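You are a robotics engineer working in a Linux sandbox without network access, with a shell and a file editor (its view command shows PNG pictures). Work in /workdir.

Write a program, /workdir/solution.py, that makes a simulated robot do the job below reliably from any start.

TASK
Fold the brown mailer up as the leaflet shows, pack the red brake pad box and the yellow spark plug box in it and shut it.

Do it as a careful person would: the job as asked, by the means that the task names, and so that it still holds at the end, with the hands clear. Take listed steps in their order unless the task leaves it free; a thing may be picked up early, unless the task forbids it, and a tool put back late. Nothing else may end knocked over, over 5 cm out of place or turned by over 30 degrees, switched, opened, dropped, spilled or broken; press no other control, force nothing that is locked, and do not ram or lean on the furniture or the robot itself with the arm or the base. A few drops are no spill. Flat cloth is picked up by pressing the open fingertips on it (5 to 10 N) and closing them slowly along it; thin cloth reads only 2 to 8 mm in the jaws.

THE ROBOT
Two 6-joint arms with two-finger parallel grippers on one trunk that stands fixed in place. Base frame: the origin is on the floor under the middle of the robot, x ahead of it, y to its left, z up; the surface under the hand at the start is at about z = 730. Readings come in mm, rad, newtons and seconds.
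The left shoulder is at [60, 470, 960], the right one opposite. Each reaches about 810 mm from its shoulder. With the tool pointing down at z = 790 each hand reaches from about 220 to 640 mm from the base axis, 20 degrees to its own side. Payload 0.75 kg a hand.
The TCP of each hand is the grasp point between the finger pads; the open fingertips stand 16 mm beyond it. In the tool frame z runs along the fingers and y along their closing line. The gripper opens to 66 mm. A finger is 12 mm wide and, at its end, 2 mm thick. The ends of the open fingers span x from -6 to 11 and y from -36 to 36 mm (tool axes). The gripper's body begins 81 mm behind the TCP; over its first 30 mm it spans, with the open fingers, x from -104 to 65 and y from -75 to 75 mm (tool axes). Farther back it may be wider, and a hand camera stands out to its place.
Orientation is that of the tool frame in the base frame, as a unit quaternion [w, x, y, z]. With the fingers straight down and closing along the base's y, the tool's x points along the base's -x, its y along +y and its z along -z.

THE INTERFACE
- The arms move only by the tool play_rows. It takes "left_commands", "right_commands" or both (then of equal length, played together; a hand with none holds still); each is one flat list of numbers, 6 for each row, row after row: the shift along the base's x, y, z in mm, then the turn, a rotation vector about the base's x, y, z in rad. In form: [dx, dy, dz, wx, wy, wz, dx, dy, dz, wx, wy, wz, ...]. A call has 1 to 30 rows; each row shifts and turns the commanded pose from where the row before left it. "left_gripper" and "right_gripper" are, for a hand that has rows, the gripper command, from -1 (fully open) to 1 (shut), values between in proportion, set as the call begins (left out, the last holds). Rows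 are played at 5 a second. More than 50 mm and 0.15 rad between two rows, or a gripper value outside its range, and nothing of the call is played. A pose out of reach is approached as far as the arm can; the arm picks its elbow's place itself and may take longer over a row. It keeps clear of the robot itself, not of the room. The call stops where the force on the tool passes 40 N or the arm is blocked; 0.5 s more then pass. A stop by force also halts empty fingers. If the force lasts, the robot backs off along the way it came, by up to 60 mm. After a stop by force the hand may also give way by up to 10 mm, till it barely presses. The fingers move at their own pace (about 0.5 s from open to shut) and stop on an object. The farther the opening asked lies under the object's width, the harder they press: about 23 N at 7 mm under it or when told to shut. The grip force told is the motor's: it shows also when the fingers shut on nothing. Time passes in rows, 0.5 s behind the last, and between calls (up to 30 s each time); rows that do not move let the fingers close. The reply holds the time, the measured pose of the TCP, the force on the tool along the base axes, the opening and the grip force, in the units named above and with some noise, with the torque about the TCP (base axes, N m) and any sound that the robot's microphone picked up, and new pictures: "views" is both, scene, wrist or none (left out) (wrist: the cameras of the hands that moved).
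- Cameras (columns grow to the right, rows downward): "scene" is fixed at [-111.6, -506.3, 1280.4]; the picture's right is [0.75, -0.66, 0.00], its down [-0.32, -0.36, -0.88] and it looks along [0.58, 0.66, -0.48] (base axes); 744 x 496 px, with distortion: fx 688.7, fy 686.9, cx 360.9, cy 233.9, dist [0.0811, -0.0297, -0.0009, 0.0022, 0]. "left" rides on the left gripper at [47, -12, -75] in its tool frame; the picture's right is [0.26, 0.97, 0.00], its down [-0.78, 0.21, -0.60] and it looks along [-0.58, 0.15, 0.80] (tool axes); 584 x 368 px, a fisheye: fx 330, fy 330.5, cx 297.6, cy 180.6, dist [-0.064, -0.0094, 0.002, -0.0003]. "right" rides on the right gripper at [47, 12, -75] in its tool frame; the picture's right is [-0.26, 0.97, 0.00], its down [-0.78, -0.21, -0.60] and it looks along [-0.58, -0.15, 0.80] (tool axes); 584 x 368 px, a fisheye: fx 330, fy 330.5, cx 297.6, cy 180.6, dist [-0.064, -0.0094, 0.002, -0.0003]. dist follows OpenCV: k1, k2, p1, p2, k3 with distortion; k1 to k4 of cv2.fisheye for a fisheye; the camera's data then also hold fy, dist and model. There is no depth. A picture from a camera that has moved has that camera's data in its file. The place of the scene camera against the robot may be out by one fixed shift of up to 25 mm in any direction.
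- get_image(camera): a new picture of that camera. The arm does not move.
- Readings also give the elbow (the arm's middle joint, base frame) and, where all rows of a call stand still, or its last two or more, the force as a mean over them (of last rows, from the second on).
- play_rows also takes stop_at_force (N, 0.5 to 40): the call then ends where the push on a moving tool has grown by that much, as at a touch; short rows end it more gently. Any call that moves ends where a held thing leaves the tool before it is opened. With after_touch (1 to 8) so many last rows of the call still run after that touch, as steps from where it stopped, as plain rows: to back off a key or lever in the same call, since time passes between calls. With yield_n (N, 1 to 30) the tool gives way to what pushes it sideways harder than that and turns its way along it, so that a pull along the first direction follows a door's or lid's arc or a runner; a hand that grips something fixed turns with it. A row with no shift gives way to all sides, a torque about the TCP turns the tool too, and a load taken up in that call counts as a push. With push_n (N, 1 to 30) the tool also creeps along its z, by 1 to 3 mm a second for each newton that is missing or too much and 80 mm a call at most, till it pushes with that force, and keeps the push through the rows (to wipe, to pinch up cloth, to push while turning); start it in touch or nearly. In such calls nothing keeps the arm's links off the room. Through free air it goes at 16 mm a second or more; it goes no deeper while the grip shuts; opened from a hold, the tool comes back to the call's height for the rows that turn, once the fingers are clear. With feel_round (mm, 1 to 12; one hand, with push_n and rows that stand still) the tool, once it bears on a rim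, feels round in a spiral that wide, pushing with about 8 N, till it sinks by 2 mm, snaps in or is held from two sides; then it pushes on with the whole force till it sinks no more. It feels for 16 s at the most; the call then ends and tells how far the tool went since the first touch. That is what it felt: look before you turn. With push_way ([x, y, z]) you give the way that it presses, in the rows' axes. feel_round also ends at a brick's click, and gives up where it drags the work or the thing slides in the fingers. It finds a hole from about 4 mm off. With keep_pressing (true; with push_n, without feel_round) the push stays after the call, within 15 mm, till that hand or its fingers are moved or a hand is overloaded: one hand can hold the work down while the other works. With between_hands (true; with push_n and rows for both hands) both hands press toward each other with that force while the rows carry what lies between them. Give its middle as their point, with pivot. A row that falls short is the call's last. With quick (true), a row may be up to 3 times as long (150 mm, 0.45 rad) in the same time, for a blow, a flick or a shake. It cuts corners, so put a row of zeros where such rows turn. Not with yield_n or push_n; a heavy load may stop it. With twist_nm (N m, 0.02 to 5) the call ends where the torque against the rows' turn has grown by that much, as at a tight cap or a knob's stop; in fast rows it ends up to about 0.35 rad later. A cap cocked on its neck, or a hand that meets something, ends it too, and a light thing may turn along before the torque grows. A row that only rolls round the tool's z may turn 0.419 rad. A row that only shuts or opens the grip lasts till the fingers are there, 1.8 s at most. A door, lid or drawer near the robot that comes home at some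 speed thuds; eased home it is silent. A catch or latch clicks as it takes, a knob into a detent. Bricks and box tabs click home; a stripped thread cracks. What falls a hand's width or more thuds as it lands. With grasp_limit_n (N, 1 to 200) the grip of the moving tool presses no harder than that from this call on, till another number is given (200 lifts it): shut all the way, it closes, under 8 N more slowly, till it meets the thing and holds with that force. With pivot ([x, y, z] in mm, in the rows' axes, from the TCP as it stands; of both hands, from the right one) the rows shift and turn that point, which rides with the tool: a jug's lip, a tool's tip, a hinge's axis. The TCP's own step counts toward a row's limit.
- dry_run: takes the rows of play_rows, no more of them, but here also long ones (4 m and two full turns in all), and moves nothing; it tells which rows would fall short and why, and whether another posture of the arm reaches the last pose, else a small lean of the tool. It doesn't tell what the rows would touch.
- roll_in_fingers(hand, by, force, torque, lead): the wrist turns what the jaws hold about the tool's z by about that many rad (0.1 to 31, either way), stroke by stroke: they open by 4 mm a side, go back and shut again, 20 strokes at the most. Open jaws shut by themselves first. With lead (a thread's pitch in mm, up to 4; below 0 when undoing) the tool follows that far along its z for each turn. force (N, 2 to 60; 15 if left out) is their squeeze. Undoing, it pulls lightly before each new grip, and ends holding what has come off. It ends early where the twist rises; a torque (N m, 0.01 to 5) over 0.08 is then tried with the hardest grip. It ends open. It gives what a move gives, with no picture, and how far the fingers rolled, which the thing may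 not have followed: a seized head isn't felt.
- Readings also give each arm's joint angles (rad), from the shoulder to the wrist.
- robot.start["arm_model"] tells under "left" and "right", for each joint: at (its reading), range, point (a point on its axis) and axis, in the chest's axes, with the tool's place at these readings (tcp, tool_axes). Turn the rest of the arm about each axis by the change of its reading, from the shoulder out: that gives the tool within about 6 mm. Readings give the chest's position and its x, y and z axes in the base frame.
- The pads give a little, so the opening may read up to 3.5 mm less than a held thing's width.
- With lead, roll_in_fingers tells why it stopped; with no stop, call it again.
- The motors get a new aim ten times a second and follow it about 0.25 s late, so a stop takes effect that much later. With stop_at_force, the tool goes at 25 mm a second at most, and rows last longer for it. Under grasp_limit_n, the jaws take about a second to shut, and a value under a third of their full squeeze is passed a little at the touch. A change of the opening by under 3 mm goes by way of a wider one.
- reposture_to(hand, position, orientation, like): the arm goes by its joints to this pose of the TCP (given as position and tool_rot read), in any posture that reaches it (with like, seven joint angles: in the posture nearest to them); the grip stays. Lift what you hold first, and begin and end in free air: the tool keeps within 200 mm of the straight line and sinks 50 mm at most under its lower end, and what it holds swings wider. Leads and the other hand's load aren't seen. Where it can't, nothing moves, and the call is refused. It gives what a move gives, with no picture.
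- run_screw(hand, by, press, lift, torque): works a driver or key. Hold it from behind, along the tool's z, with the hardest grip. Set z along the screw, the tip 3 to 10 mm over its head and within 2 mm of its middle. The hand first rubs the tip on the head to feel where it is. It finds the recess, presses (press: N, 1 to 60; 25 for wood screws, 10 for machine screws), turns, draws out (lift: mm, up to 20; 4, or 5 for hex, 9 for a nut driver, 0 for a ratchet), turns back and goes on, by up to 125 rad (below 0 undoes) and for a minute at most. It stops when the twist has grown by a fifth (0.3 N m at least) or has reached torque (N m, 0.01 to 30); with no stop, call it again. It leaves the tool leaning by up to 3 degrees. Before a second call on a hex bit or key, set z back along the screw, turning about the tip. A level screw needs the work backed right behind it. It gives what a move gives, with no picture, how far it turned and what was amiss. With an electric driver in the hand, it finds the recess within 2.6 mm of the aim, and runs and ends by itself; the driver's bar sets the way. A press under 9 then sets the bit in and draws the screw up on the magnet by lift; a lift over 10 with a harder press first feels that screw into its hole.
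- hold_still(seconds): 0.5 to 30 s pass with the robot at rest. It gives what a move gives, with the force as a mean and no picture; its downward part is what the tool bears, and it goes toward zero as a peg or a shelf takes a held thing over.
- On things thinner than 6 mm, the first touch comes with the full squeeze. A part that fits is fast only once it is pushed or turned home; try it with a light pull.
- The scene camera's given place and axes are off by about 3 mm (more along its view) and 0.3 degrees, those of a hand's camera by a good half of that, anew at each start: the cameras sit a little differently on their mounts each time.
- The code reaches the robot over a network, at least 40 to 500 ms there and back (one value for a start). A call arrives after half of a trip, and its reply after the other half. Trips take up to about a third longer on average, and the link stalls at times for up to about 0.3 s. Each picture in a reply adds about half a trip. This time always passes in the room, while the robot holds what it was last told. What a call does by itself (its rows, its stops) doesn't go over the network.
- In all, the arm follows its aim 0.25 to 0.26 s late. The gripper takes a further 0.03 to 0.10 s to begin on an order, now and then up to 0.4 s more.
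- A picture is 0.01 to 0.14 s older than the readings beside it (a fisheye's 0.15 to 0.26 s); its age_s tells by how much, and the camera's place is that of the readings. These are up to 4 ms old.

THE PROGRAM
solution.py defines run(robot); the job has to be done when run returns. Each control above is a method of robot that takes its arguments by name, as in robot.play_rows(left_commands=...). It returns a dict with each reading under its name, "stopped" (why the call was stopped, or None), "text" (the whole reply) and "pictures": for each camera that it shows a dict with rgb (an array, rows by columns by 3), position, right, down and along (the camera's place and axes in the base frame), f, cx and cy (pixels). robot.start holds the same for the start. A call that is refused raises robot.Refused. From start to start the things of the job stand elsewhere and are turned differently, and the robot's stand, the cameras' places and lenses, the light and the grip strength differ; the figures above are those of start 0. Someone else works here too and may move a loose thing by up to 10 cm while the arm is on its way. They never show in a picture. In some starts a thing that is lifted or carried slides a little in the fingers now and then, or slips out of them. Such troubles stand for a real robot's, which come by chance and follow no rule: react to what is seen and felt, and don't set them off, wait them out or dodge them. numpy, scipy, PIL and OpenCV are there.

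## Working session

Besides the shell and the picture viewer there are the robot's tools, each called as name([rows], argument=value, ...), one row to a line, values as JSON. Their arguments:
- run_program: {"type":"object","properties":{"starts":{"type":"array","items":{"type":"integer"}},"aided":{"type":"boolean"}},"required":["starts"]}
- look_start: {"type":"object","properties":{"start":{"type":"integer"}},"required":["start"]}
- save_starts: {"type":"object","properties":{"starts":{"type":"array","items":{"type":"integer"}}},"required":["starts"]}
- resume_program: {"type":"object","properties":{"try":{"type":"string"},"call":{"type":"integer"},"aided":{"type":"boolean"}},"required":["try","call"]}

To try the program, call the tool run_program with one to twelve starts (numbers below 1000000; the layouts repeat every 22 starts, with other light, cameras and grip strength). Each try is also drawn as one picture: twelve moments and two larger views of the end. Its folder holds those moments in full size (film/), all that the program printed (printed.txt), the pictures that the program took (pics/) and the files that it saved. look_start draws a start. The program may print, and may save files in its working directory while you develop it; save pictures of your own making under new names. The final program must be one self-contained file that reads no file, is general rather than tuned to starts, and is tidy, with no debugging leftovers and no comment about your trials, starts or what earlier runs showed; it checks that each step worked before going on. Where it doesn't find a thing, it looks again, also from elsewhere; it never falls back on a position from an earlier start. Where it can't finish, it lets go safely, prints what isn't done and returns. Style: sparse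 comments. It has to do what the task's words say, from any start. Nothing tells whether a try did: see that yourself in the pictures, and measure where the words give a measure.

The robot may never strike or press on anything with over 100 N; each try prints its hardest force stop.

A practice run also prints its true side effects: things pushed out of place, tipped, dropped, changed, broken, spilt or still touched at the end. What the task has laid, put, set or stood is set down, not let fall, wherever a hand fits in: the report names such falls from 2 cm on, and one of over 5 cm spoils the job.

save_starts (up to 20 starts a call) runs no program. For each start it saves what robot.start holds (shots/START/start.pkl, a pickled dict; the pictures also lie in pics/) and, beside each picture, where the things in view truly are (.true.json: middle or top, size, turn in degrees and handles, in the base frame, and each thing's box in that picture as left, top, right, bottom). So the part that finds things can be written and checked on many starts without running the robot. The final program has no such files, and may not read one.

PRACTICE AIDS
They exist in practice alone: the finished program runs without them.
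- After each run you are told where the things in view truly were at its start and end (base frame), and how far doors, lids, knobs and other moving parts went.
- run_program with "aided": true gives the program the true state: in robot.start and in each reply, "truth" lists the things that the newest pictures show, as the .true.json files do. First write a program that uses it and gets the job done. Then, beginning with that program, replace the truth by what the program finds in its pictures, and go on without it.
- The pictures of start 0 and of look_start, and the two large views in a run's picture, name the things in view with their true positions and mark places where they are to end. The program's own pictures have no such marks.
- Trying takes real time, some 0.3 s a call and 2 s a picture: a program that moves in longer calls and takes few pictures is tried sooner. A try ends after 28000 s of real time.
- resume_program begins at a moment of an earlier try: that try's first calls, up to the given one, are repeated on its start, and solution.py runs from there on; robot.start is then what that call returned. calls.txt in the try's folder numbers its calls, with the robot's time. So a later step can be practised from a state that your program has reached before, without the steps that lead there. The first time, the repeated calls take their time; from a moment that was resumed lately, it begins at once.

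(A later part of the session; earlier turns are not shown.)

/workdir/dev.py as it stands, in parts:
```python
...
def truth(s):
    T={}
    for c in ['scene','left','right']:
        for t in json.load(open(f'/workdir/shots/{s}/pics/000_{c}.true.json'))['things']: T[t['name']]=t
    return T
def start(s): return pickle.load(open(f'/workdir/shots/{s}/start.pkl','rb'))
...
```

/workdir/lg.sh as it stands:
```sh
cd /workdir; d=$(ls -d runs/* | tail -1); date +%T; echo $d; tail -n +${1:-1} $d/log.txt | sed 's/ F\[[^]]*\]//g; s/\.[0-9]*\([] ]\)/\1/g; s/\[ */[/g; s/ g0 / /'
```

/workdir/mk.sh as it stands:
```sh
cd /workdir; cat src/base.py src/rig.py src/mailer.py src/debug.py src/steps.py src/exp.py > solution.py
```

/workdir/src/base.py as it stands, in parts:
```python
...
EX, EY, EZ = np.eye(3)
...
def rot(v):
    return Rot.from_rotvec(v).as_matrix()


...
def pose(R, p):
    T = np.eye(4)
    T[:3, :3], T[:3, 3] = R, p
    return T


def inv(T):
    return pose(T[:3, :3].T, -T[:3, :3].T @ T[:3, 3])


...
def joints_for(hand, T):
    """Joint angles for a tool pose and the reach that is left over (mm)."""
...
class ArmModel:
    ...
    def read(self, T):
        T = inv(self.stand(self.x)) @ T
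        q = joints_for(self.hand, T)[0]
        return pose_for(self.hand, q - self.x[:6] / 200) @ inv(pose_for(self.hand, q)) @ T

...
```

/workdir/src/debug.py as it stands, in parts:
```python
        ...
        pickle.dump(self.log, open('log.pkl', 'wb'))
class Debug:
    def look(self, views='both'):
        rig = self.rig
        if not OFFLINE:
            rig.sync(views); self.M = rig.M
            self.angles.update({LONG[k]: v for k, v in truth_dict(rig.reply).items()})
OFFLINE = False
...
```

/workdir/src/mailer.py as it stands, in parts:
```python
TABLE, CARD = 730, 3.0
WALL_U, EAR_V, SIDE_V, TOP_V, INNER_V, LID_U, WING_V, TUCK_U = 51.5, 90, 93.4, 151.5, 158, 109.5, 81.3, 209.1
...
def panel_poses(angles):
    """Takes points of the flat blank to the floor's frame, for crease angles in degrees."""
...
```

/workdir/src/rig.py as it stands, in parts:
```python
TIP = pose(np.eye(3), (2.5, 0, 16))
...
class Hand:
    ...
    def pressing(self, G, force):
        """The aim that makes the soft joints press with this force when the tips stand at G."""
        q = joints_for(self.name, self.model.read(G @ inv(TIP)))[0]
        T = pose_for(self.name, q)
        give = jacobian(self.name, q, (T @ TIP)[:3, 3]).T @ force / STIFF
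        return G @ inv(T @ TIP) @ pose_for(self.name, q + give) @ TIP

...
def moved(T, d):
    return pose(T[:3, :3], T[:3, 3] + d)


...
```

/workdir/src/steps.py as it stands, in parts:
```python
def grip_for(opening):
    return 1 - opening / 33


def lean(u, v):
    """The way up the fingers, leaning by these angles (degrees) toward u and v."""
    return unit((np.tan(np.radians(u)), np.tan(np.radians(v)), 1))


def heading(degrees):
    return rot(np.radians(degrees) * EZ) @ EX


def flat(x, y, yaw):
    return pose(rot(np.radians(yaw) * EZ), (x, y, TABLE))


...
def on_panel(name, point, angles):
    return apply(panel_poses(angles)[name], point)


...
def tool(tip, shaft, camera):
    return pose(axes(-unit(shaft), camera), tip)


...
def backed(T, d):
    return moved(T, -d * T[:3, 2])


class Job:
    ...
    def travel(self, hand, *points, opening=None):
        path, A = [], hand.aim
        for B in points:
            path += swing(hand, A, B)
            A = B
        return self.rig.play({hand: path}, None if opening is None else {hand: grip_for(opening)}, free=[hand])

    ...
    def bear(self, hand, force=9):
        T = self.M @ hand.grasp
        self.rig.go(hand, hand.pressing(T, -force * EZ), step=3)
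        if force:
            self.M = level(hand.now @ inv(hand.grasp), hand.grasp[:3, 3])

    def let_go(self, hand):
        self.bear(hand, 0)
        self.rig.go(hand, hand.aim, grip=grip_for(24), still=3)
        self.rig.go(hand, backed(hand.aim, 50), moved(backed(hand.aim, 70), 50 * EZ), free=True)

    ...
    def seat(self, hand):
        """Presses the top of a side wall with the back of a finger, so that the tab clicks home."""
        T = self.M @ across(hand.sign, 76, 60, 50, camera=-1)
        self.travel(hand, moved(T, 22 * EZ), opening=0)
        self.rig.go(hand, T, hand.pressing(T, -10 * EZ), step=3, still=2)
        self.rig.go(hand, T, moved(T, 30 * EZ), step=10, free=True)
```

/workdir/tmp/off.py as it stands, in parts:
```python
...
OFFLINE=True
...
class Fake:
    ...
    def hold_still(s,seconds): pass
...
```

resume_program(try="047_start4", call=105, aided=true)

```text
start 4: the program ran to its end; ended at 421 s after 49 calls; force stops 0; side effects: none; picture: runs/048_start4/film.png
truly, at the start (base frame, mm): brown mailer middle [306.0, 24.0, 731.0], turned -98.0 degrees; red brake pad box middle [545.0, -137.0, 741.0], turned 14.0 degrees; brown mailer inside top [310.0, 24.0, 733.0], turned -98.0 degrees; yellow spark plug box middle [524.0, -251.0, 741.0], turned 76.0 degrees; round orange lens middle [405.0, -300.0, 754.0], turned -90.0 degrees; round orange lens middle [305.0, -300.0, 754.0], turned -90.0 degrees; chrome reflector bowl middle [370.0, -385.0, 741.0], turned -90.0 degrees; blue jet kit box middle [324.0, -230.0, 739.0], turned -90.0 degrees; large white bulb middle [280.0, -417.0, 757.0], turned -90.0 degrees; brown mailer left outer wall middle [324.0, 146.0, 731.0], turned to -0.0 degrees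 (shut 90.0, open 0.0); brown mailer left back ear middle [400.0, 124.0, 731.0], turned to 0.0 degrees (shut 90.0, open 0.0); brown mailer back wall middle [386.0, 13.0, 731.0], turned to -0.0 degrees (shut 90.0, open 0.0); black lamp housing middle [485.0, -435.0, 744.0], turned -90.0 degrees; brown mailer left wall top middle [328.0, 178.0, 731.0], turned to -0.0 degrees (shut 90.0, open 0.0); red reflector button middle [360.0, -457.0, 737.0], turned -90.0 degrees; brown mailer left front ear middle [244.0, 147.0, 731.0], turned to -0.0 degrees (shut 90.0, open 0.0)
truly, at the end (base frame, mm): brown mailer middle [378.0, 34.0, 731.0], turned -93.0 degrees; red brake pad box middle [545.0, -137.0, 741.0], turned 14.0 degrees; brown mailer inside top [382.0, 34.0, 733.0], turned -93.0 degrees; yellow spark plug box middle [524.0, -251.0, 741.0], turned 76.0 degrees; brown mailer right lid wing middle [431.0, -72.0, 839.0], turned to -1.1 degrees (shut 90.0, open 0.0); brown mailer right wall top middle [373.0, -56.0, 790.0], turned to 81.1 degrees (shut 90.0, open 0.0); brown mailer tuck flap middle [442.0, 30.0, 914.0], turned to -1.1 degrees (shut 90.0, open 0.0); brown mailer right front ear middle [341.0, -54.0, 761.0], turned to 89.4 degrees (shut 90.0, open 0.0); brown mailer right inner wall middle [373.0, -52.0, 762.0], turned to 98.1 degrees (shut 90.0, open 0.0); brown mailer right outer wall middle [373.0, -59.0, 761.0], turned to 89.5 degrees (shut 90.0, open 0.0); brown mailer lid middle [436.0, 31.0, 839.0], turned to -1.0 degrees (shut 90.0, open 0.0); brown mailer right back ear middle [404.0, -58.0, 760.0], turned to 89.4 degrees (shut 90.0, open 0.0); brown mailer front wall middle [324.0, 37.0, 760.0], turned to 84.0 degrees (shut 90.0, open 0.0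); brown mailer back wall middle [431.0, 31.0, 761.0], turned to 86.9 degrees (shut 90.0, open 0.0); brown mailer left wall top middle [384.0, 124.0, 789.0], turned to 91.4 degrees (shut 90.0, open 0.0); brown mailer left lid wing middle [442.0, 134.0, 840.0], turned to 0.2 degrees (shut 90.0, open 0.0)
truly, parts that move: brown mailer left outer wall turns from 90 (shut) to 0 (open) degrees: -0 at the start, -0 to 90.4 on the way, 89.5 at the end; brown mailer left back ear turns from 90 (shut) to 0 (open) degrees: 0 at the start, 0 to 90 on the way, 89.4 at the end; brown mailer back wall turns from 90 (shut) to 0 (open) degrees: -0 at the start, -0 to 92.7 on the way, 86.9 at the end; brown mailer left wall top turns from 90 (shut) to 0 (open) degrees: -0 at the start, -0 to 92.4 on the way, 91.4 at the end; brown mailer left front ear turns from 90 (shut) to 0 (open) degrees: -0 at the start, -0 to 92.3 on the way, 89.4 at the end; brown mailer left lid wing turns from 90 (shut) to 0 (open) degrees: 0.3 at the start, 0.2 to 0.3 on the way, 0.2 at the end; brown mailer right inner wall turns from 90 (shut) to 0 (open) degrees: 0 at the start, 0 to 111.2 on the way, 98.1 at the end; brown mailer right wall top turns from 90 (shut) to 0 (open) degrees: 0 at the start, 0 to 86.3 on the way, 81.1 at the end
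```

```bash
cd /workdir; sh lg.sh
```

```text
21:08:12
runs/048_start4
106 script r [1 -90 11] d[9 12 18] o9 g10  M363,38,731 -3 t0 B=91 lbe=81 lfe=79 lid=3 rbe=90 rfe=90 ri=109 ro=90 rt=71 rw=-1
107 script r [-1 -90 5] d[9 14 19] o9 g9  F=83 ri=108 rt=72
108 script r [-2 -90 3] d[10 15 23] o9 g10  M362,38,731 -3 t0 ri=106 rt=74
109 script r [-2 -90 3] d[12 17 29] o9 g9  ri=105 rt=75
110 script r [-0 -91 4] d[2 -1 3] o26  M362,38,732 -3 t0 ri=104
111 script r [-19 -94 72] d[-3 -2 -2] o26  
112 seat r [0 -80 82] d[1 -1 1] o0 g26  M365,36,732 0 t0
113 seat r [-0 -78 60] d[6 13 22] o0 g26  heard:click M365,37,731 -1 t0 ri=98 rt=81
114 seat r [-0 -76 89] d[-2 3 0] o0 g25  M365,37,732 -1 t0
115 bear l [48 71 75] d[4 -1 6] o2 g33  M370,33,742 -2 t3 lid=0
116 let_go l [45 72 76] d[3 -1 6] o24  M370,33,731 -3 t0
117 let_go l [38 139 137] d[-2 1 -6] o24  tuck=-1
118 park l [-72 293 202] d[1 0 2] o24  
119 look l [-74 294 198] d[-1 0 -2] o24  
120 hold_side r [-17 -92 86] d[0 -2 5] o44  M374,35,731 0 t0
121 hold_side r [-7 -91 36] d[1 0 -1] o44  
122 hold_side r [-6 -90 36] d[1 0 -1] o8 g32  M377,33,731 -2 t0
123 raise_flap r [-6 -89 38] d[1 -1 -4] o8 g33  M377,29,754 -2 t12
124 raise_flap l [-7 241 46] d[-1 -2 1] o0 g25  M377,29,754 -2 t13
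125 raise_flap l [-6 208 34] d[0 1 0] o0 g26  
126 both r [-6 -90 37] d[3 -2 0] o8 g33 | l [-7 188 47] d[2 3 -2] o0 g26  M380,31,734 -3 t1 B=90 li=10 lo=22 lt=11
127 bear r [-6 -90 36] d[11 3 12] o8 g33  M379,31,733 -3 t1 lo=23
128 raise_flap l [-5 99 101] d[2 3 -2] o0 g26  lbe=89 lfe=88 li=6 lo=83 lt=7
129 bear r [-7 -90 38 ] d[2 0 0] o8 g33  M382,31,733 -3 t1 lo=84
130 both r [-7 -90 38] d[1 2 0] o8 g33 | l [-7 96 100] d[1 2 -2] o0 g26  M380,35,733 -2 t1 lo=85 ri=99
131 bear r [-7 -90 36] d[9 5 12] o8 g33  M377,34,732 -3 t1 li=4 lt=5
132 roll_in l [-4 98 95] d[2 3 -2] o0 g26  M377,34,732 -3 t0
133 roll_in l [-5 102 92] d[0 -1 0] o28  lbe=90 lfe=90 li=6 lo=90 lt=7
134 roll_in l [-2 110 88 ] d[1 0 1] o56  li=10 lt=11
135 roll_in l [-2 81 52] d[2 0 4] o56  M377,33,732 -3 t0 li=11 lt=82
136 roll_in l [-2 73 47] d[3 -1 5] o44  M377,33,731 -3 t0 lfe=92 li=18 lt=89
137 roll_in l [-0 75 39] d[6 2 5] o38 g2  M377,33,731 -4 t0 li=35 lt=90
138 roll_in l [-2 79 28] d[5 3 4] o30 g3  M377,32,731 -4 t0 li=56
139 roll_in l [-2 82 23] d[0 0 0] o29 stopped in row 3 (left hand): the held thing left the tool; the commanded p M378,31,731 -4 t0 F=84 lfe=90 li=63 lt=92
140 roll_in l [-3 82 21] d[5 2 5] o26 g2  M378,32,731 -4 t0 li=65 lt=92
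141 roll_in l [-5 84 14] d[3 3 2] o23 g1  li=78 lo=89 lt=87
142 roll_in l [-5 90 15 ] d[1 2 0] o8 g33  M377,32,732 -3 t0 li=110 lo=90 lt=70
143 roll_in l [-5 90 15] d[1 2 0] o9 g8  
144 roll_in l [-8 90 4] d[14 -11 21] o9 g6  heard:click M376,33,731 -3 t0 li=100 lt=81
145 roll_in l [-8 92 5] d[0 2 4] o26  M376,32,732 -3 t0 li=99
146 roll_in l [-26 91 71] d[-3 0 1] o26  
147 seat l [-5 77 80] d[1 1 -1] o0 g25  
148 seat l [-7 76 59] d[7 -11 18] o0 g24  M376,33,731 -3 t0 li=89 lt=90
149 seat l [-6 75 89] d[-1 -1 -1] o0 g24  li=88 lt=91
150 bear r [-7 -90 38] d[0 1 1] o8 g34  M379,34,733 -3 t1
151 let_go r [-7 -90 39] d[1 1 2] o24  M378,34,731 -3 t0
152 let_go r [-24 -94 149] d[-2 -3 -7] o24  B=87 lid=-1
153 park l [-84 290 202] d[1 -1 2] o0 g25  
154 look l [-85 292 198] d[-1 1 -2] o0 g25  
```

```bash
cd /workdir
python3 - <<'E'
import sys; sys.path.insert(0,'/workdir')
from dev import *
import numpy as np
names=set()
for s in range(22):
    T=truth(s); names|=set(T)
    m=T['brown mailer']; o='%2d M(%d,%d,%d)'%(s,*m['centre'][:2],m['yaw']+90)
    for n in ('red brake pad box','yellow spark plug box','blue jet kit box'):
        if n in T:
            t=T[n]; x,y=t['centre'][:2]; az=np.degrees(np.arctan2(y+470,x-60))
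            o+=' %s(%d,%d,%d d%d rel%d)'%(n[0],x,y,t['yaw'],np.hypot(x-60,y+470),(t['yaw']+90-az+90)%180-90)
        else: o+=' %s?'%n[0]
    p=start(s)['pictures']['scene']; o+=' cam%s'%np.round(p['position']).astype(int)
    print(o)
print([n for n in names if 'mailer' not in n])
E
```

```text
 0 M(326,69,-1) r(545,-132,-55 d591 rel0) y(529,-232,115 d525 rel-1) b(342,-197,-74 d392 rel-28) cam[-112 -506 1280]
 1 M(354,38,33) r(487,-222,158 d493 rel37) y(564,-140,-109 d602 rel-52) b(323,-163,-121 d404 rel-80) cam[-260 -795 2101]
 2 M(372,30,-3) r(545,-171,-118 d569 rel-59) y(484,-243,-87 d480 rel-25) b(396,-232,-94 d411 rel-39) cam[-112 -663 1671]
 3 M(323,-30,23) r(560,-139,-157 d599 rel79) y(463,-170,-171 d502 rel62) b(287,-232,-84 d328 rel-40) cam[-234 1340 2295]
 4 M(306,24,-8) r(545,-137,14 d588 rel69) y(524,-251,76 d513 rel-39) b(324,-230,-90 d356 rel-42) cam[ -50 -489 1434]
 5 M(373,16,-9) r(581,-272,-174 d557 rel75) y(513,-260,8 d499 rel73) b? cam[  52 -626 1816]
 6 M(251,7,11) r(499,-248,-147 d491 rel-83) y(364,-260,-85 d369 rel-29) b(234,-252,-105 d278 rel-66) cam[ 167 -546 1494]
 7 M(352,57,-16) r(576,-151,-166 d606 rel72) y(377,-223,-118 d401 rel-65) b(262,-205,-110 d333 rel-72) cam[ 148 -614 1318]
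 8 M(373,20,23) r(546,-182,-101 d564 rel-41) y(381,-216,-84 d409 rel-32) b? cam[ 256  617 1388]
 9 M(350,63,-4) r(478,-182,84 d507 rel-40) y(553,-260,178 d535 rel64) b? cam[  24  823 1616]
10 M(343,77,-21) r(505,-266,-131 d489 rel-65) y(483,-154,-119 d528 rel-65) b(381,-159,-98 d446 rel-52) cam[-646 1257 2148]
11 M(355,57,-7) r(532,-159,-160 d565 rel76) y(492,-270,-110 d476 rel-44) b(299,-221,-92 d345 rel-48) cam[ 235  650 1280]
12 M(328,-27,3) r(493,-239,5 d490 rel66) y(530,-318,-104 d493 rel-31) b? cam[-452 -904 1909]
13 M(335,69,12) r(509,-175,-54 d537 rel2) y(380,-236,-89 d396 rel-35) b(260,-138,-97 d387 rel-65) cam[-113 -438 1320]
14 M(358,-12,5) r(581,-228,-62 d574 rel3) y(470,-263,36 d459 rel-80) b(333,-276,-87 d334 rel-32) cam[  -3  808 1517]
15 M(378,48,19) r(554,-180,178 d572 rel57) y(462,-198,160 d485 rel35) b(299,-159,-64 d392 rel-26) cam[ 185  561 1444]
16 M(353,85,12) r(458,-177,-62 d494 rel-8) y(553,-247,168 d541 rel53) b(325,-185,-88 d389 rel-45) cam[ 276  604 1426]
17 M(315,51,17) r(520,-258,105 d506 rel-9) y(386,-218,-84 d412 rel-31) b(268,-165,-87 d369 rel-52) cam[ 207  548 1442]
18 M(366,47,15) r(520,-260,-93 d505 rel-27) y(547,-140,61 d588 rel-63) b(284,-192,-91 d357 rel-52) cam[-402 -786 1990]
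19 M(292,-18,-18) r(461,-256,-98 d454 rel-36) y(346,-253,-89 d359 rel-36) b? cam[ 144  562 1360]
20 M(345,72,-19) r(519,-231,104 d517 rel-13) y(537,-140,107 d580 rel-17) b(272,-208,-56 d337 rel-17) cam[ 236 -568 1384]
21 M(309,44,7) r(522,-159,66 d556 rel-57) y(503,-260,-50 d490 rel14) b? cam[ -90 -460 1423]
['yellow spark plug box', 'small orange bulb', 'black lamp housing', 'blue jet kit box', 'large white bulb', 'round orange lens', 'red reflector button', 'red brake pad box', 'chrome reflector bowl']
```

```bash
cd /workdir
python3 - <<'E'
s=open('src/steps.py').read()
s=s.replace("""        self.bear(hand, 0)
        self.rig.go(hand, hand.aim, grip=grip_for(24), still=3)""","""        self.bear(hand, 2)
        self.rig.go(hand, hand.aim, grip=grip_for(24), still=3)""")
s=s.replace("hand.pressing(T, -10 * EZ), step=3, still=2)","hand.pressing(T, -14 * EZ), step=3, still=2)")
s+='''
    def pack(self, item, place, width, spot, roll):
        """Takes a small box by its long sides and sets it down at a spot (u, v, heading) on the mailer's floor."""
        R, go = self.R, self.rig.go
        grasp = tool((0, 0, 9), lean(27, 0), EX)

        def cost(G):
            q, spare = joints_for('right', G @ inv(TIP))
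            return max(0, 55 - spare) + 20 * max(0, abs(q[5]) - 2.2) + 40 * max(0, 0.35 - q[4])
        ways = [(place @ pose(rot(turn * EZ) @ rot(np.radians(a) * EX), (0, 0, 0)) @ grasp, abs(a)) for turn in (0, np.pi) for a in range(-12, 13, 4)]
        T = min(ways, key=lambda w: cost(w[0]) + w[1])[0]
        T = pose(T[:3, :3], place[:3, 3] + 9 * EZ)
        self.travel(R, moved(backed(T, 50), 60 * EZ), moved(T, 40 * EZ), opening=min(66, width + 24))
        go(R, T, step=10, free=True)
        go(R, T, grip=1, grasp_limit_n=14, still=7)
        go(R, moved(T, 130 * EZ), step=20)
        goal = self.M @ pose(rot(np.radians(spot[2]) * EZ) @ rot(np.radians(roll) * EX), (*spot[:2], CARD + width / 2 * abs(np.sin(np.radians(roll))))) @ grasp
        over = moved(goal, self.M[:3, :3] @ (-22, 6, 80))
        self.travel(R, moved(over, 45 * EZ), over)
        go(R, moved(goal, self.M[:3, :3] @ (0, 6, 30)), moved(goal, self.M[:3, :3] @ (0, 6, 6)), step=10, free=True)
        go(R, goal, step=3)
        go(R, goal, grip=grip_for(width + 6), grasp_limit_n=200, still=3)
        go(R, moved(goal, 30 * EZ), over, moved(over, 45 * EZ), step=12, free=True)

    def hold_tuck(self, hand):
        s = hand.sign
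        hand.grasp = tool((TUCK_U + 22, s * 66, CARD / 2), heading(100 * s), EX)
        T = self.M @ panel_poses(self.angles)['tuck'] @ hand.grasp
        self.travel(hand, moved(backed(T, 70), -40 * EX), backed(T, 45), opening=44)
        self.rig.go(hand, T, step=12, free=True)
        self.rig.go(hand, T, grip=1, still=5)

    def free_tuck(self, hand):
        self.rig.go(hand, hand.aim, grip=grip_for(30), still=3)
        self.rig.go(hand, backed(hand.aim, 70), free=True)

    def fold_wing(self, hand):
        s, wing = hand.sign, hand.name + ' wing'

        def at(a, rho=37, off=5):
            tip = on_panel(wing, (170, s * (WING_V + rho), -off), {**self.angles, wing: a})
            return self.M @ tool(tip, lean(-np.interp(a, (20, 120), (-15, 35)), s * 58), -EX)
        first = at(0, 35, 24)
        self.travel(hand, moved(backed(first, 70), -70 * EX), backed(first, 70), opening=0)
        self.rig.go(hand, first, step=15, free=True)
        self.rig.go(hand, *[at(a) for a in np.linspace(0, 90, 8)])
        self.rig.go(hand, *[at(a) for a in np.linspace(100, 148, 6)], views='both')
        self.rig.robot.hold_still(seconds=12)
        self.angles[wing] = 82
        self.rig.go(hand, *[at(a) for a in (120, 100, 80)], backed(at(70), 70), free=True)

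    def shut(self):
        L, R, go = self.L, self.R, self.rig.go
        at = lambda lid, tuck: self.M @ panel_poses({'back': 88, 'lid': lid, 'tuck': tuck})['tuck'] @ L.grasp
        go(L, *[at(0, a) for a in np.linspace(8, 96, 12)], views='both')
        for a in (15, 22, 30, 40, 50, 60, 68, 74):
            go(L, at(a, np.interp(a, (40, 55, 66, 74), (96, 108, 106, 98))), step=6, still=1)
'''
open('src/steps.py','w').write(s)
s=open('src/debug.py').read()
s=s.replace("class Debug:\n","""class Debug:
    def item(self, name):
        from_ = [r for r in self.rig.log[::-1] if r] if not OFFLINE else [{'truth': truth(int(sys.argv[1])).values()}]
        t = [t for r in from_ for t in r.get('truth', []) if t['name'].startswith(name)][0]
        return flat(*t['centre'][:2], t['yaw'] + 90)
""")
open('src/debug.py','w').write(s)
E
cat > src/exp.py <<'E'


START, STATE = 4, ('048_start4', 154)
def script(j):
    L, R = j.L, j.R
    j.pack('red', j.item('red'), 46, (4, -43, 180), 8)
    j.look()
    j.pack('yellow', j.item('yellow'), 24, (-8, 27, -90), 8)
    j.look()
    j.hold_tuck(R)
    j.fold_wing(L)
    j.free_tuck(R)
    j.look()
    j.hold_tuck(L)
    j.fold_wing(R)
    j.shut()
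    j.look()
E
sh mk.sh;  python3 tmp/off.py 4 r v
```

```text
pack:669<script [r rail/tuck 4]
pack:670<script [r d405/tuck -12] [r d405/lid 2] [r rail/lid -7] [r rail/tuck -2]
pack:671<script [r d405/lid -2] [r d405/tuck -12] [r rail/lid -6] [r rail/tuck 3]
pack:672<script [r d405/lid -2] [r d405/tuck -12] [r rail/lid -6]
pack:673<script [r d405/tuck -12] [r rail/lid -7] [r rail/tuck -3]
hold_tuck:679<script [r rail/tuck -10]
time 107
```

```bash
cd /workdir; sed -i 's/    j.hold_tuck(R)/    j.park(R); j.hold_tuck(R)/' src/exp.py; sh mk.sh;  python3 tmp/off.py 4 r v | tail -4
```

```text
pack:671<script [r d405/lid -2] [r d405/tuck -12] [r rail/lid -6] [r rail/tuck 3]
pack:672<script [r d405/lid -2] [r d405/tuck -12] [r rail/lid -6]
pack:673<script [r d405/tuck -12] [r rail/lid -7] [r rail/tuck -3]
time 109
```

resume_program(try="048_start4", call=154, aided=true)

```text
start 4: the program ran to its end; ended at 545 s after 52 calls; force stops 0; side effects: mailer right dust is still touched; boxed plug was dropped, not set down; yellow spark plug box was let fall 12 cm into its place; picture: runs/049_start4/film.png
truly, at the start (base frame, mm): brown mailer middle [306.0, 24.0, 731.0], turned -98.0 degrees; red brake pad box middle [545.0, -137.0, 741.0], turned 14.0 degrees; brown mailer inside top [310.0, 24.0, 733.0], turned -98.0 degrees; yellow spark plug box middle [524.0, -251.0, 741.0], turned 76.0 degrees; round orange lens middle [405.0, -300.0, 754.0], turned -90.0 degrees; round orange lens middle [305.0, -300.0, 754.0], turned -90.0 degrees; chrome reflector bowl middle [370.0, -385.0, 741.0], turned -90.0 degrees; blue jet kit box middle [324.0, -230.0, 739.0], turned -90.0 degrees; large white bulb middle [280.0, -417.0, 757.0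], turned -90.0 degrees; brown mailer left outer wall middle [324.0, 146.0, 731.0], turned to -0.0 degrees (shut 90.0, open 0.0); brown mailer left back ear middle [400.0, 124.0, 731.0], turned to 0.0 degrees (shut 90.0, open 0.0); brown mailer back wall middle [386.0, 13.0, 731.0], turned to -0.0 degrees (shut 90.0, open 0.0); black lamp housing middle [485.0, -435.0, 744.0], turned -90.0 degrees; brown mailer left wall top middle [328.0, 178.0, 731.0], turned to -0.0 degrees (shut 90.0, open 0.0); red reflector button middle [360.0, -457.0, 737.0], turned -90.0 degrees; brown mailer left front ear middle [244.0, 147.0, 731.0], turned to -0.0 degrees (shut 90.0, open 0.0)
truly, at the end (base frame, mm): brown mailer middle [371.0, 244.0, 731.0], turned -156.0 degrees; red brake pad box middle [371.0, -9.0, 741.0], turned -93.0 degrees; brown mailer inside top [372.0, 241.0, 733.0], turned -156.0 degrees; yellow spark plug box middle [429.0, 81.0, 741.0], turned 112.0 degrees; brown mailer right lid wing middle [298.0, 152.0, 840.0], turned to 1.5 degrees (shut 90.0, open 0.0); brown mailer left wall top middle [453.0, 281.0, 789.0], turned to 91.3 degrees (shut 90.0, open 0.0); brown mailer left front ear middle [440.0, 310.0, 761.0], turned to 89.4 degrees (shut 90.0, open 0.0); brown mailer left inner wall middle [450.0, 279.0, 761.0], turned to 88.0 degrees (shut 90.0, open 0.0); brown mailer left outer wall middle [456.0, 282.0, 761.0], turned to 89.5 degrees (shut 90.0, open 0.0); brown mailer front wall middle [349.0, 294.0, 760.0], turned to 84.0 degrees (shut 90.0, open 0.0); brown mailer left back ear middle [465.0, 252.0, 760.0], turned to 89.4 degrees (shut 90.0, open 0.0); brown mailer right wall top middle [288.0, 208.0, 790.0], turned to 81.0 degrees (shut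 90.0, open 0.0); brown mailer lid middle [393.0, 193.0, 839.0], turned to 1.3 degrees (shut 90.0, open 0.0); brown mailer left lid wing middle [488.0, 234.0, 840.0], turned to 0.2 degrees (shut 90.0, open 0.0); brown mailer right back ear middle [300.0, 180.0, 760.0], turned to 89.4 degrees (shut 90.0, open 0.0); brown mailer tuck flap middle [394.0, 191.0, 915.0], turned to 1.2 degrees (shut 90.0, open 0.0)
truly, parts that move: brown mailer left outer wall turns from 90 (shut) to 0 (open) degrees: -0 at the start, -0 to 90.4 on the way, 89.5 at the end; brown mailer left back ear turns from 90 (shut) to 0 (open) degrees: 0 at the start, 0 to 90 on the way, 89.4 at the end; brown mailer back wall turns from 90 (shut) to 0 (open) degrees: -0 at the start, -0 to 91.4 on the way, 86.8 at the end; brown mailer left wall top turns from 90 (shut) to 0 (open) degrees: -0 at the start, -0 to 92.4 on the way, 91.3 at the end; brown mailer left front ear turns from 90 (shut) to 0 (open) degrees: -0 at the start, -0 to 92.3 on the way, 89.4 at the end; brown mailer right outer wall turns from 90 (shut) to 0 (open) degrees: 90 at the start, 89.4 to 90.3 on the way, 89.5 at the end; brown mailer right inner wall turns from 90 (shut) to 0 (open) degrees: 111.2 at the start, 97.5 to 111.2 on the way, 98.2 at the end; brown mailer right front ear turns from 90 (shut) to 0 (open) degrees: 89.5 at the start, 89.3 to 89.8 on the way, 89.4 at the end
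```

```bash
cd /workdir; sh lg.sh
```

```text
21:19:34
runs/049_start4
155 pack r [173 -158 54] d[-2 4 6] o66  M378,33,731 -3 t0 B=87 lfe=89 lid=-1 lt=91 rfe=89 ri=98 ro=90 rt=81 rw=-1
156 pack r [177 -164 10] d[3 -2 2] o66  
157 pack r [174 -161 8] d[0 1 0] o46 g11  
158 pack r [170 -162 130 ] d[-4 -1 -9] o46 g13  
159 pack r [121 -146 101] d[-4 1 7] o46 g13  M336,192,732 -36 t0 F=84 li=88 lid=1 lo=90 rw=1
160 pack r [176 -141 13 ] d[3 0 -8] o46 g13  M374,221,731 -51 t0
161 pack r [178 -146 9] d[1 -1 -5] o46 g12  
162 pack r [178 -145 12] d[1 0 -3] o52  
163 pack r [159 -160 135 ] d[1 -2 -5] o52  
164 look l [-127 19 196] d[-3 1 -4] o0 g24  tuck=-1
165 pack r [461 -177 51] d[0 3 2] o48  
166 pack r [462 -180 11] d[2 -1 3] o48  
167 pack r [461 -176 9] d[0 3 0] o24 g13  
168 pack r [458 -181 133] d[-3 -2 -5] o24 g13  
169 pack r [149 -48 141] d[0 0 0] o24 g13  right:row 9 (row 9: joint 2 at its end (1 is at the shoulder); short by 10 mm and 0 rad) 
170 pack r [148 -47 138 ] d[0 0 0] o24 g12  right:row 1 (row 1: joint 2 at its end (1 is at the shoulder); short by 8 mm and 0 rad) 
171 pack r [136 -46 134 ] d[0 0 0] o24 g13  right:row 4 (row 4: joint 2 at its end (1 is at the shoulder); short by 5 mm and 0 rad) M374,222,731 -51 t0 lbe=89 tuck=1
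172 pack r [134 -45 134] d[0 0 0] o30  right:row 1 (row 1: joint 2 at its end (1 is at the shoulder); short by 30 mm and 0 rad) heard:thud M375,222,731 -51 t0 lid=3
173 pack r [132 -45 134] d[0 0 0] o30  right:row 1 (row 1: joint 2 at its end (1 is at the shoulder); short by 14 mm and 0 rad) 
174 look l [-128 18 196] d[-3 1 -4] o0 g25  
175 park r [293 -324 171 ] d[3 -4 -29] o30  M375,218,731 -51 t0 lid=0
176 hold_tuck r [109 -215 185] d[0 0 0] o44  right:row 18 (row 18: the arm would meet the robot's body; short by 11 mm and 0 rad) 
177 hold_tuck r [108 -215 185] d[0 0 0] o44  right:row 1 (row 1: the arm would meet the robot's body; short by 13 mm and 0 rad) 
178 hold_tuck r [108 -215 185] d[0 0 0] o0 g26  right:row 1 (row 1: the arm would meet the robot's body; short by 17 mm and 0 rad) 
179 fold_wing l [34 118 163 ] d[0 0 0] o0 g25  left :row 9 (row 9: joint 5 at its end (1 is at the shoulder); short by 12 mm and 0 rad) 
180 fold_wing l [36 118 156] d[0 0 0] o0 g25  left :row 1 (row 1: joint 5 at its end (1 is at the shoulder); short by 8 mm and 0 rad) 
181 fold_wing l [38 117 152] d[0 0 0] o0 g25  left :row 1 (row 1: joint 2, 5 at its end (1 is at the shoulder); short by 21 mm and 0 rad) 
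182 fold_wing l [24 52 111] d[-2 -3 -9] o0 g24  
183 hold_still l [25 51 113] d[-1 -4 -6] o0 g25  
184 fold_wing l [11 160 151 ] d[-1 -1 -6] o0 g24  rbe=89
185 free_tuck r [108 -215 185] d[0 0 0] o30  
186 free_tuck r [61 -265 188] d[1 -2 -10] o30  
187 look l [12 161 153] d[-1 0 -3] o0 g25  
188 hold_tuck l [28 124 164] d[0 0 0] o44  left :row 10 (row 10: joint 2, 5 at its end (1 is at the shoulder); short by 3 mm and 0 rad) 
189 hold_tuck l [30 117 162] d[0 0 0] o44  left :row 1 (row 1: joint 2, 5 at its end (1 is at the shoulder); short by 5 mm and 0 rad) 
190 hold_tuck l [32 111 162] d[0 0 0] o0 g26  left :row 1 (row 1: joint 2, 5 at its end (1 is at the shoulder); short by 4 mm and 0 rad) 
191 fold_wing r [95 -173 152] d[3 1 -3] o0 g26  
192 fold_wing r [82 -117 123 ] d[-1 -1 4] o0 g26  
193 fold_wing r [69 -89 121] d[0 0 0] o0 g25  right:row 8 (row 8: joint 6 at its end (1 is at the shoulder); short by 4 mm and 0 rad) M371,244,732 -66 t0
194 fold_wing r [70 -88 119] d[0 0 0] o0 g26  right:row 1 (row 1: joint 6 at its end (1 is at the shoulder); short by 9 mm and 0 rad) M371,244,731 -66 t0
195 hold_still l [27 109 161] d[0 0 -1] o0 g26 | r [69 -87 120] d[-1 1 0] o0 g26  
196 fold_wing r [71 -87 118] d[0 0 0] o0 g26  right:row 1 (row 1: joint 6 at its end (1 is at the shoulder); short by 9 mm and 0 rad) 
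197 shut l [30 103 159] d[0 0 0] o0 g26  left :row 1 (row 1: joint 2, 5 at its end (1 is at the shoulder); short by 5 mm and 0 rad) 
198 shut l [31 96 155] d[0 0 0] o0 g26  left :row 2 (row 2: joint 2, 5 at its end (1 is at the shoulder); short by 2 mm and 0 rad) 
199 shut l [29 89 147] d[0 0 0] o0 g25  left :row 2 (row 2: joint 2, 5 at its end (1 is at the shoulder); short by 3 mm and 0 rad) 
200 shut l [25 82 141] d[0 0 0] o0 g26  left :row 2 (row 2: joint 2, 5 at its end (1 is at the shoulder); short by 2 mm and 0 rad) 
201 shut l [21 76 142] d[0 0 0] o0 g26  left :row 3 (row 3: joint 5 at its end (1 is at the shoulder); short by 3 mm and 0 rad) 
202 shut l [-22 47 112 ] d[-1 -2 5] o0 g26  
203 shut l [-27 47 97] d[0 0 6] o0 g26  
204 shut l [-30 45 86] d[1 0 8] o0 g26  
205 shut l [-34 44 76] d[1 -1 8] o0 g25  
206 look l [-34 44 75] d[1 -1 7] o0 g25  
```

```bash
cd /workdir && ls && ls src tmp runs | head -150
```

```text
dev.py
lg.sh
mk.sh
mont.py
pics
runs
shots
solution.py
src
start0
tmp
runs:
002_start1
004_start0
005_start0
005_start4
006_start4
007_start4
008_start4
009_start4
010_start4
011_start4
012_start4
013_start4
014_start4
015_start0
016_start0
017_start4
018_start4
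019_start4
020_start4
021_start4
022_start4
023_start4
024_start4
025_start4
026_start4
027_start4
028_start4
029_start4
030_start4
031_start4
032_start4
033_start4
034_start4
035_start4
036_start4
037_start4
038_start4
039_start4
040_start4
041_start4
042_start4
043_start4
044_start4
045_start4
046_start4
047_start4
048_start4
049_start4

src:
base.py
debug.py
exp.py
exp_cal.py
mailer.py
rig.py
rig0.py
rig1.py
steps.py
steps_crack.py

tmp:
a.png
cal.pkl
cal2.py
cal_0.pkl
cal_4.pkl
chk.py
d_012_start4_4_left.png
d_015_start0_13_left.png
d_015_start0_5_left.png
d_019_start4_3_left.png
d_019_start4_7_left.png
errm.py
flat.py
fric.py
g.py
hys.py
j6.py
lay.py
log.txt
m.py
o.py
off.py
sc0.png
sc1.png
stiff.py
t.py
```

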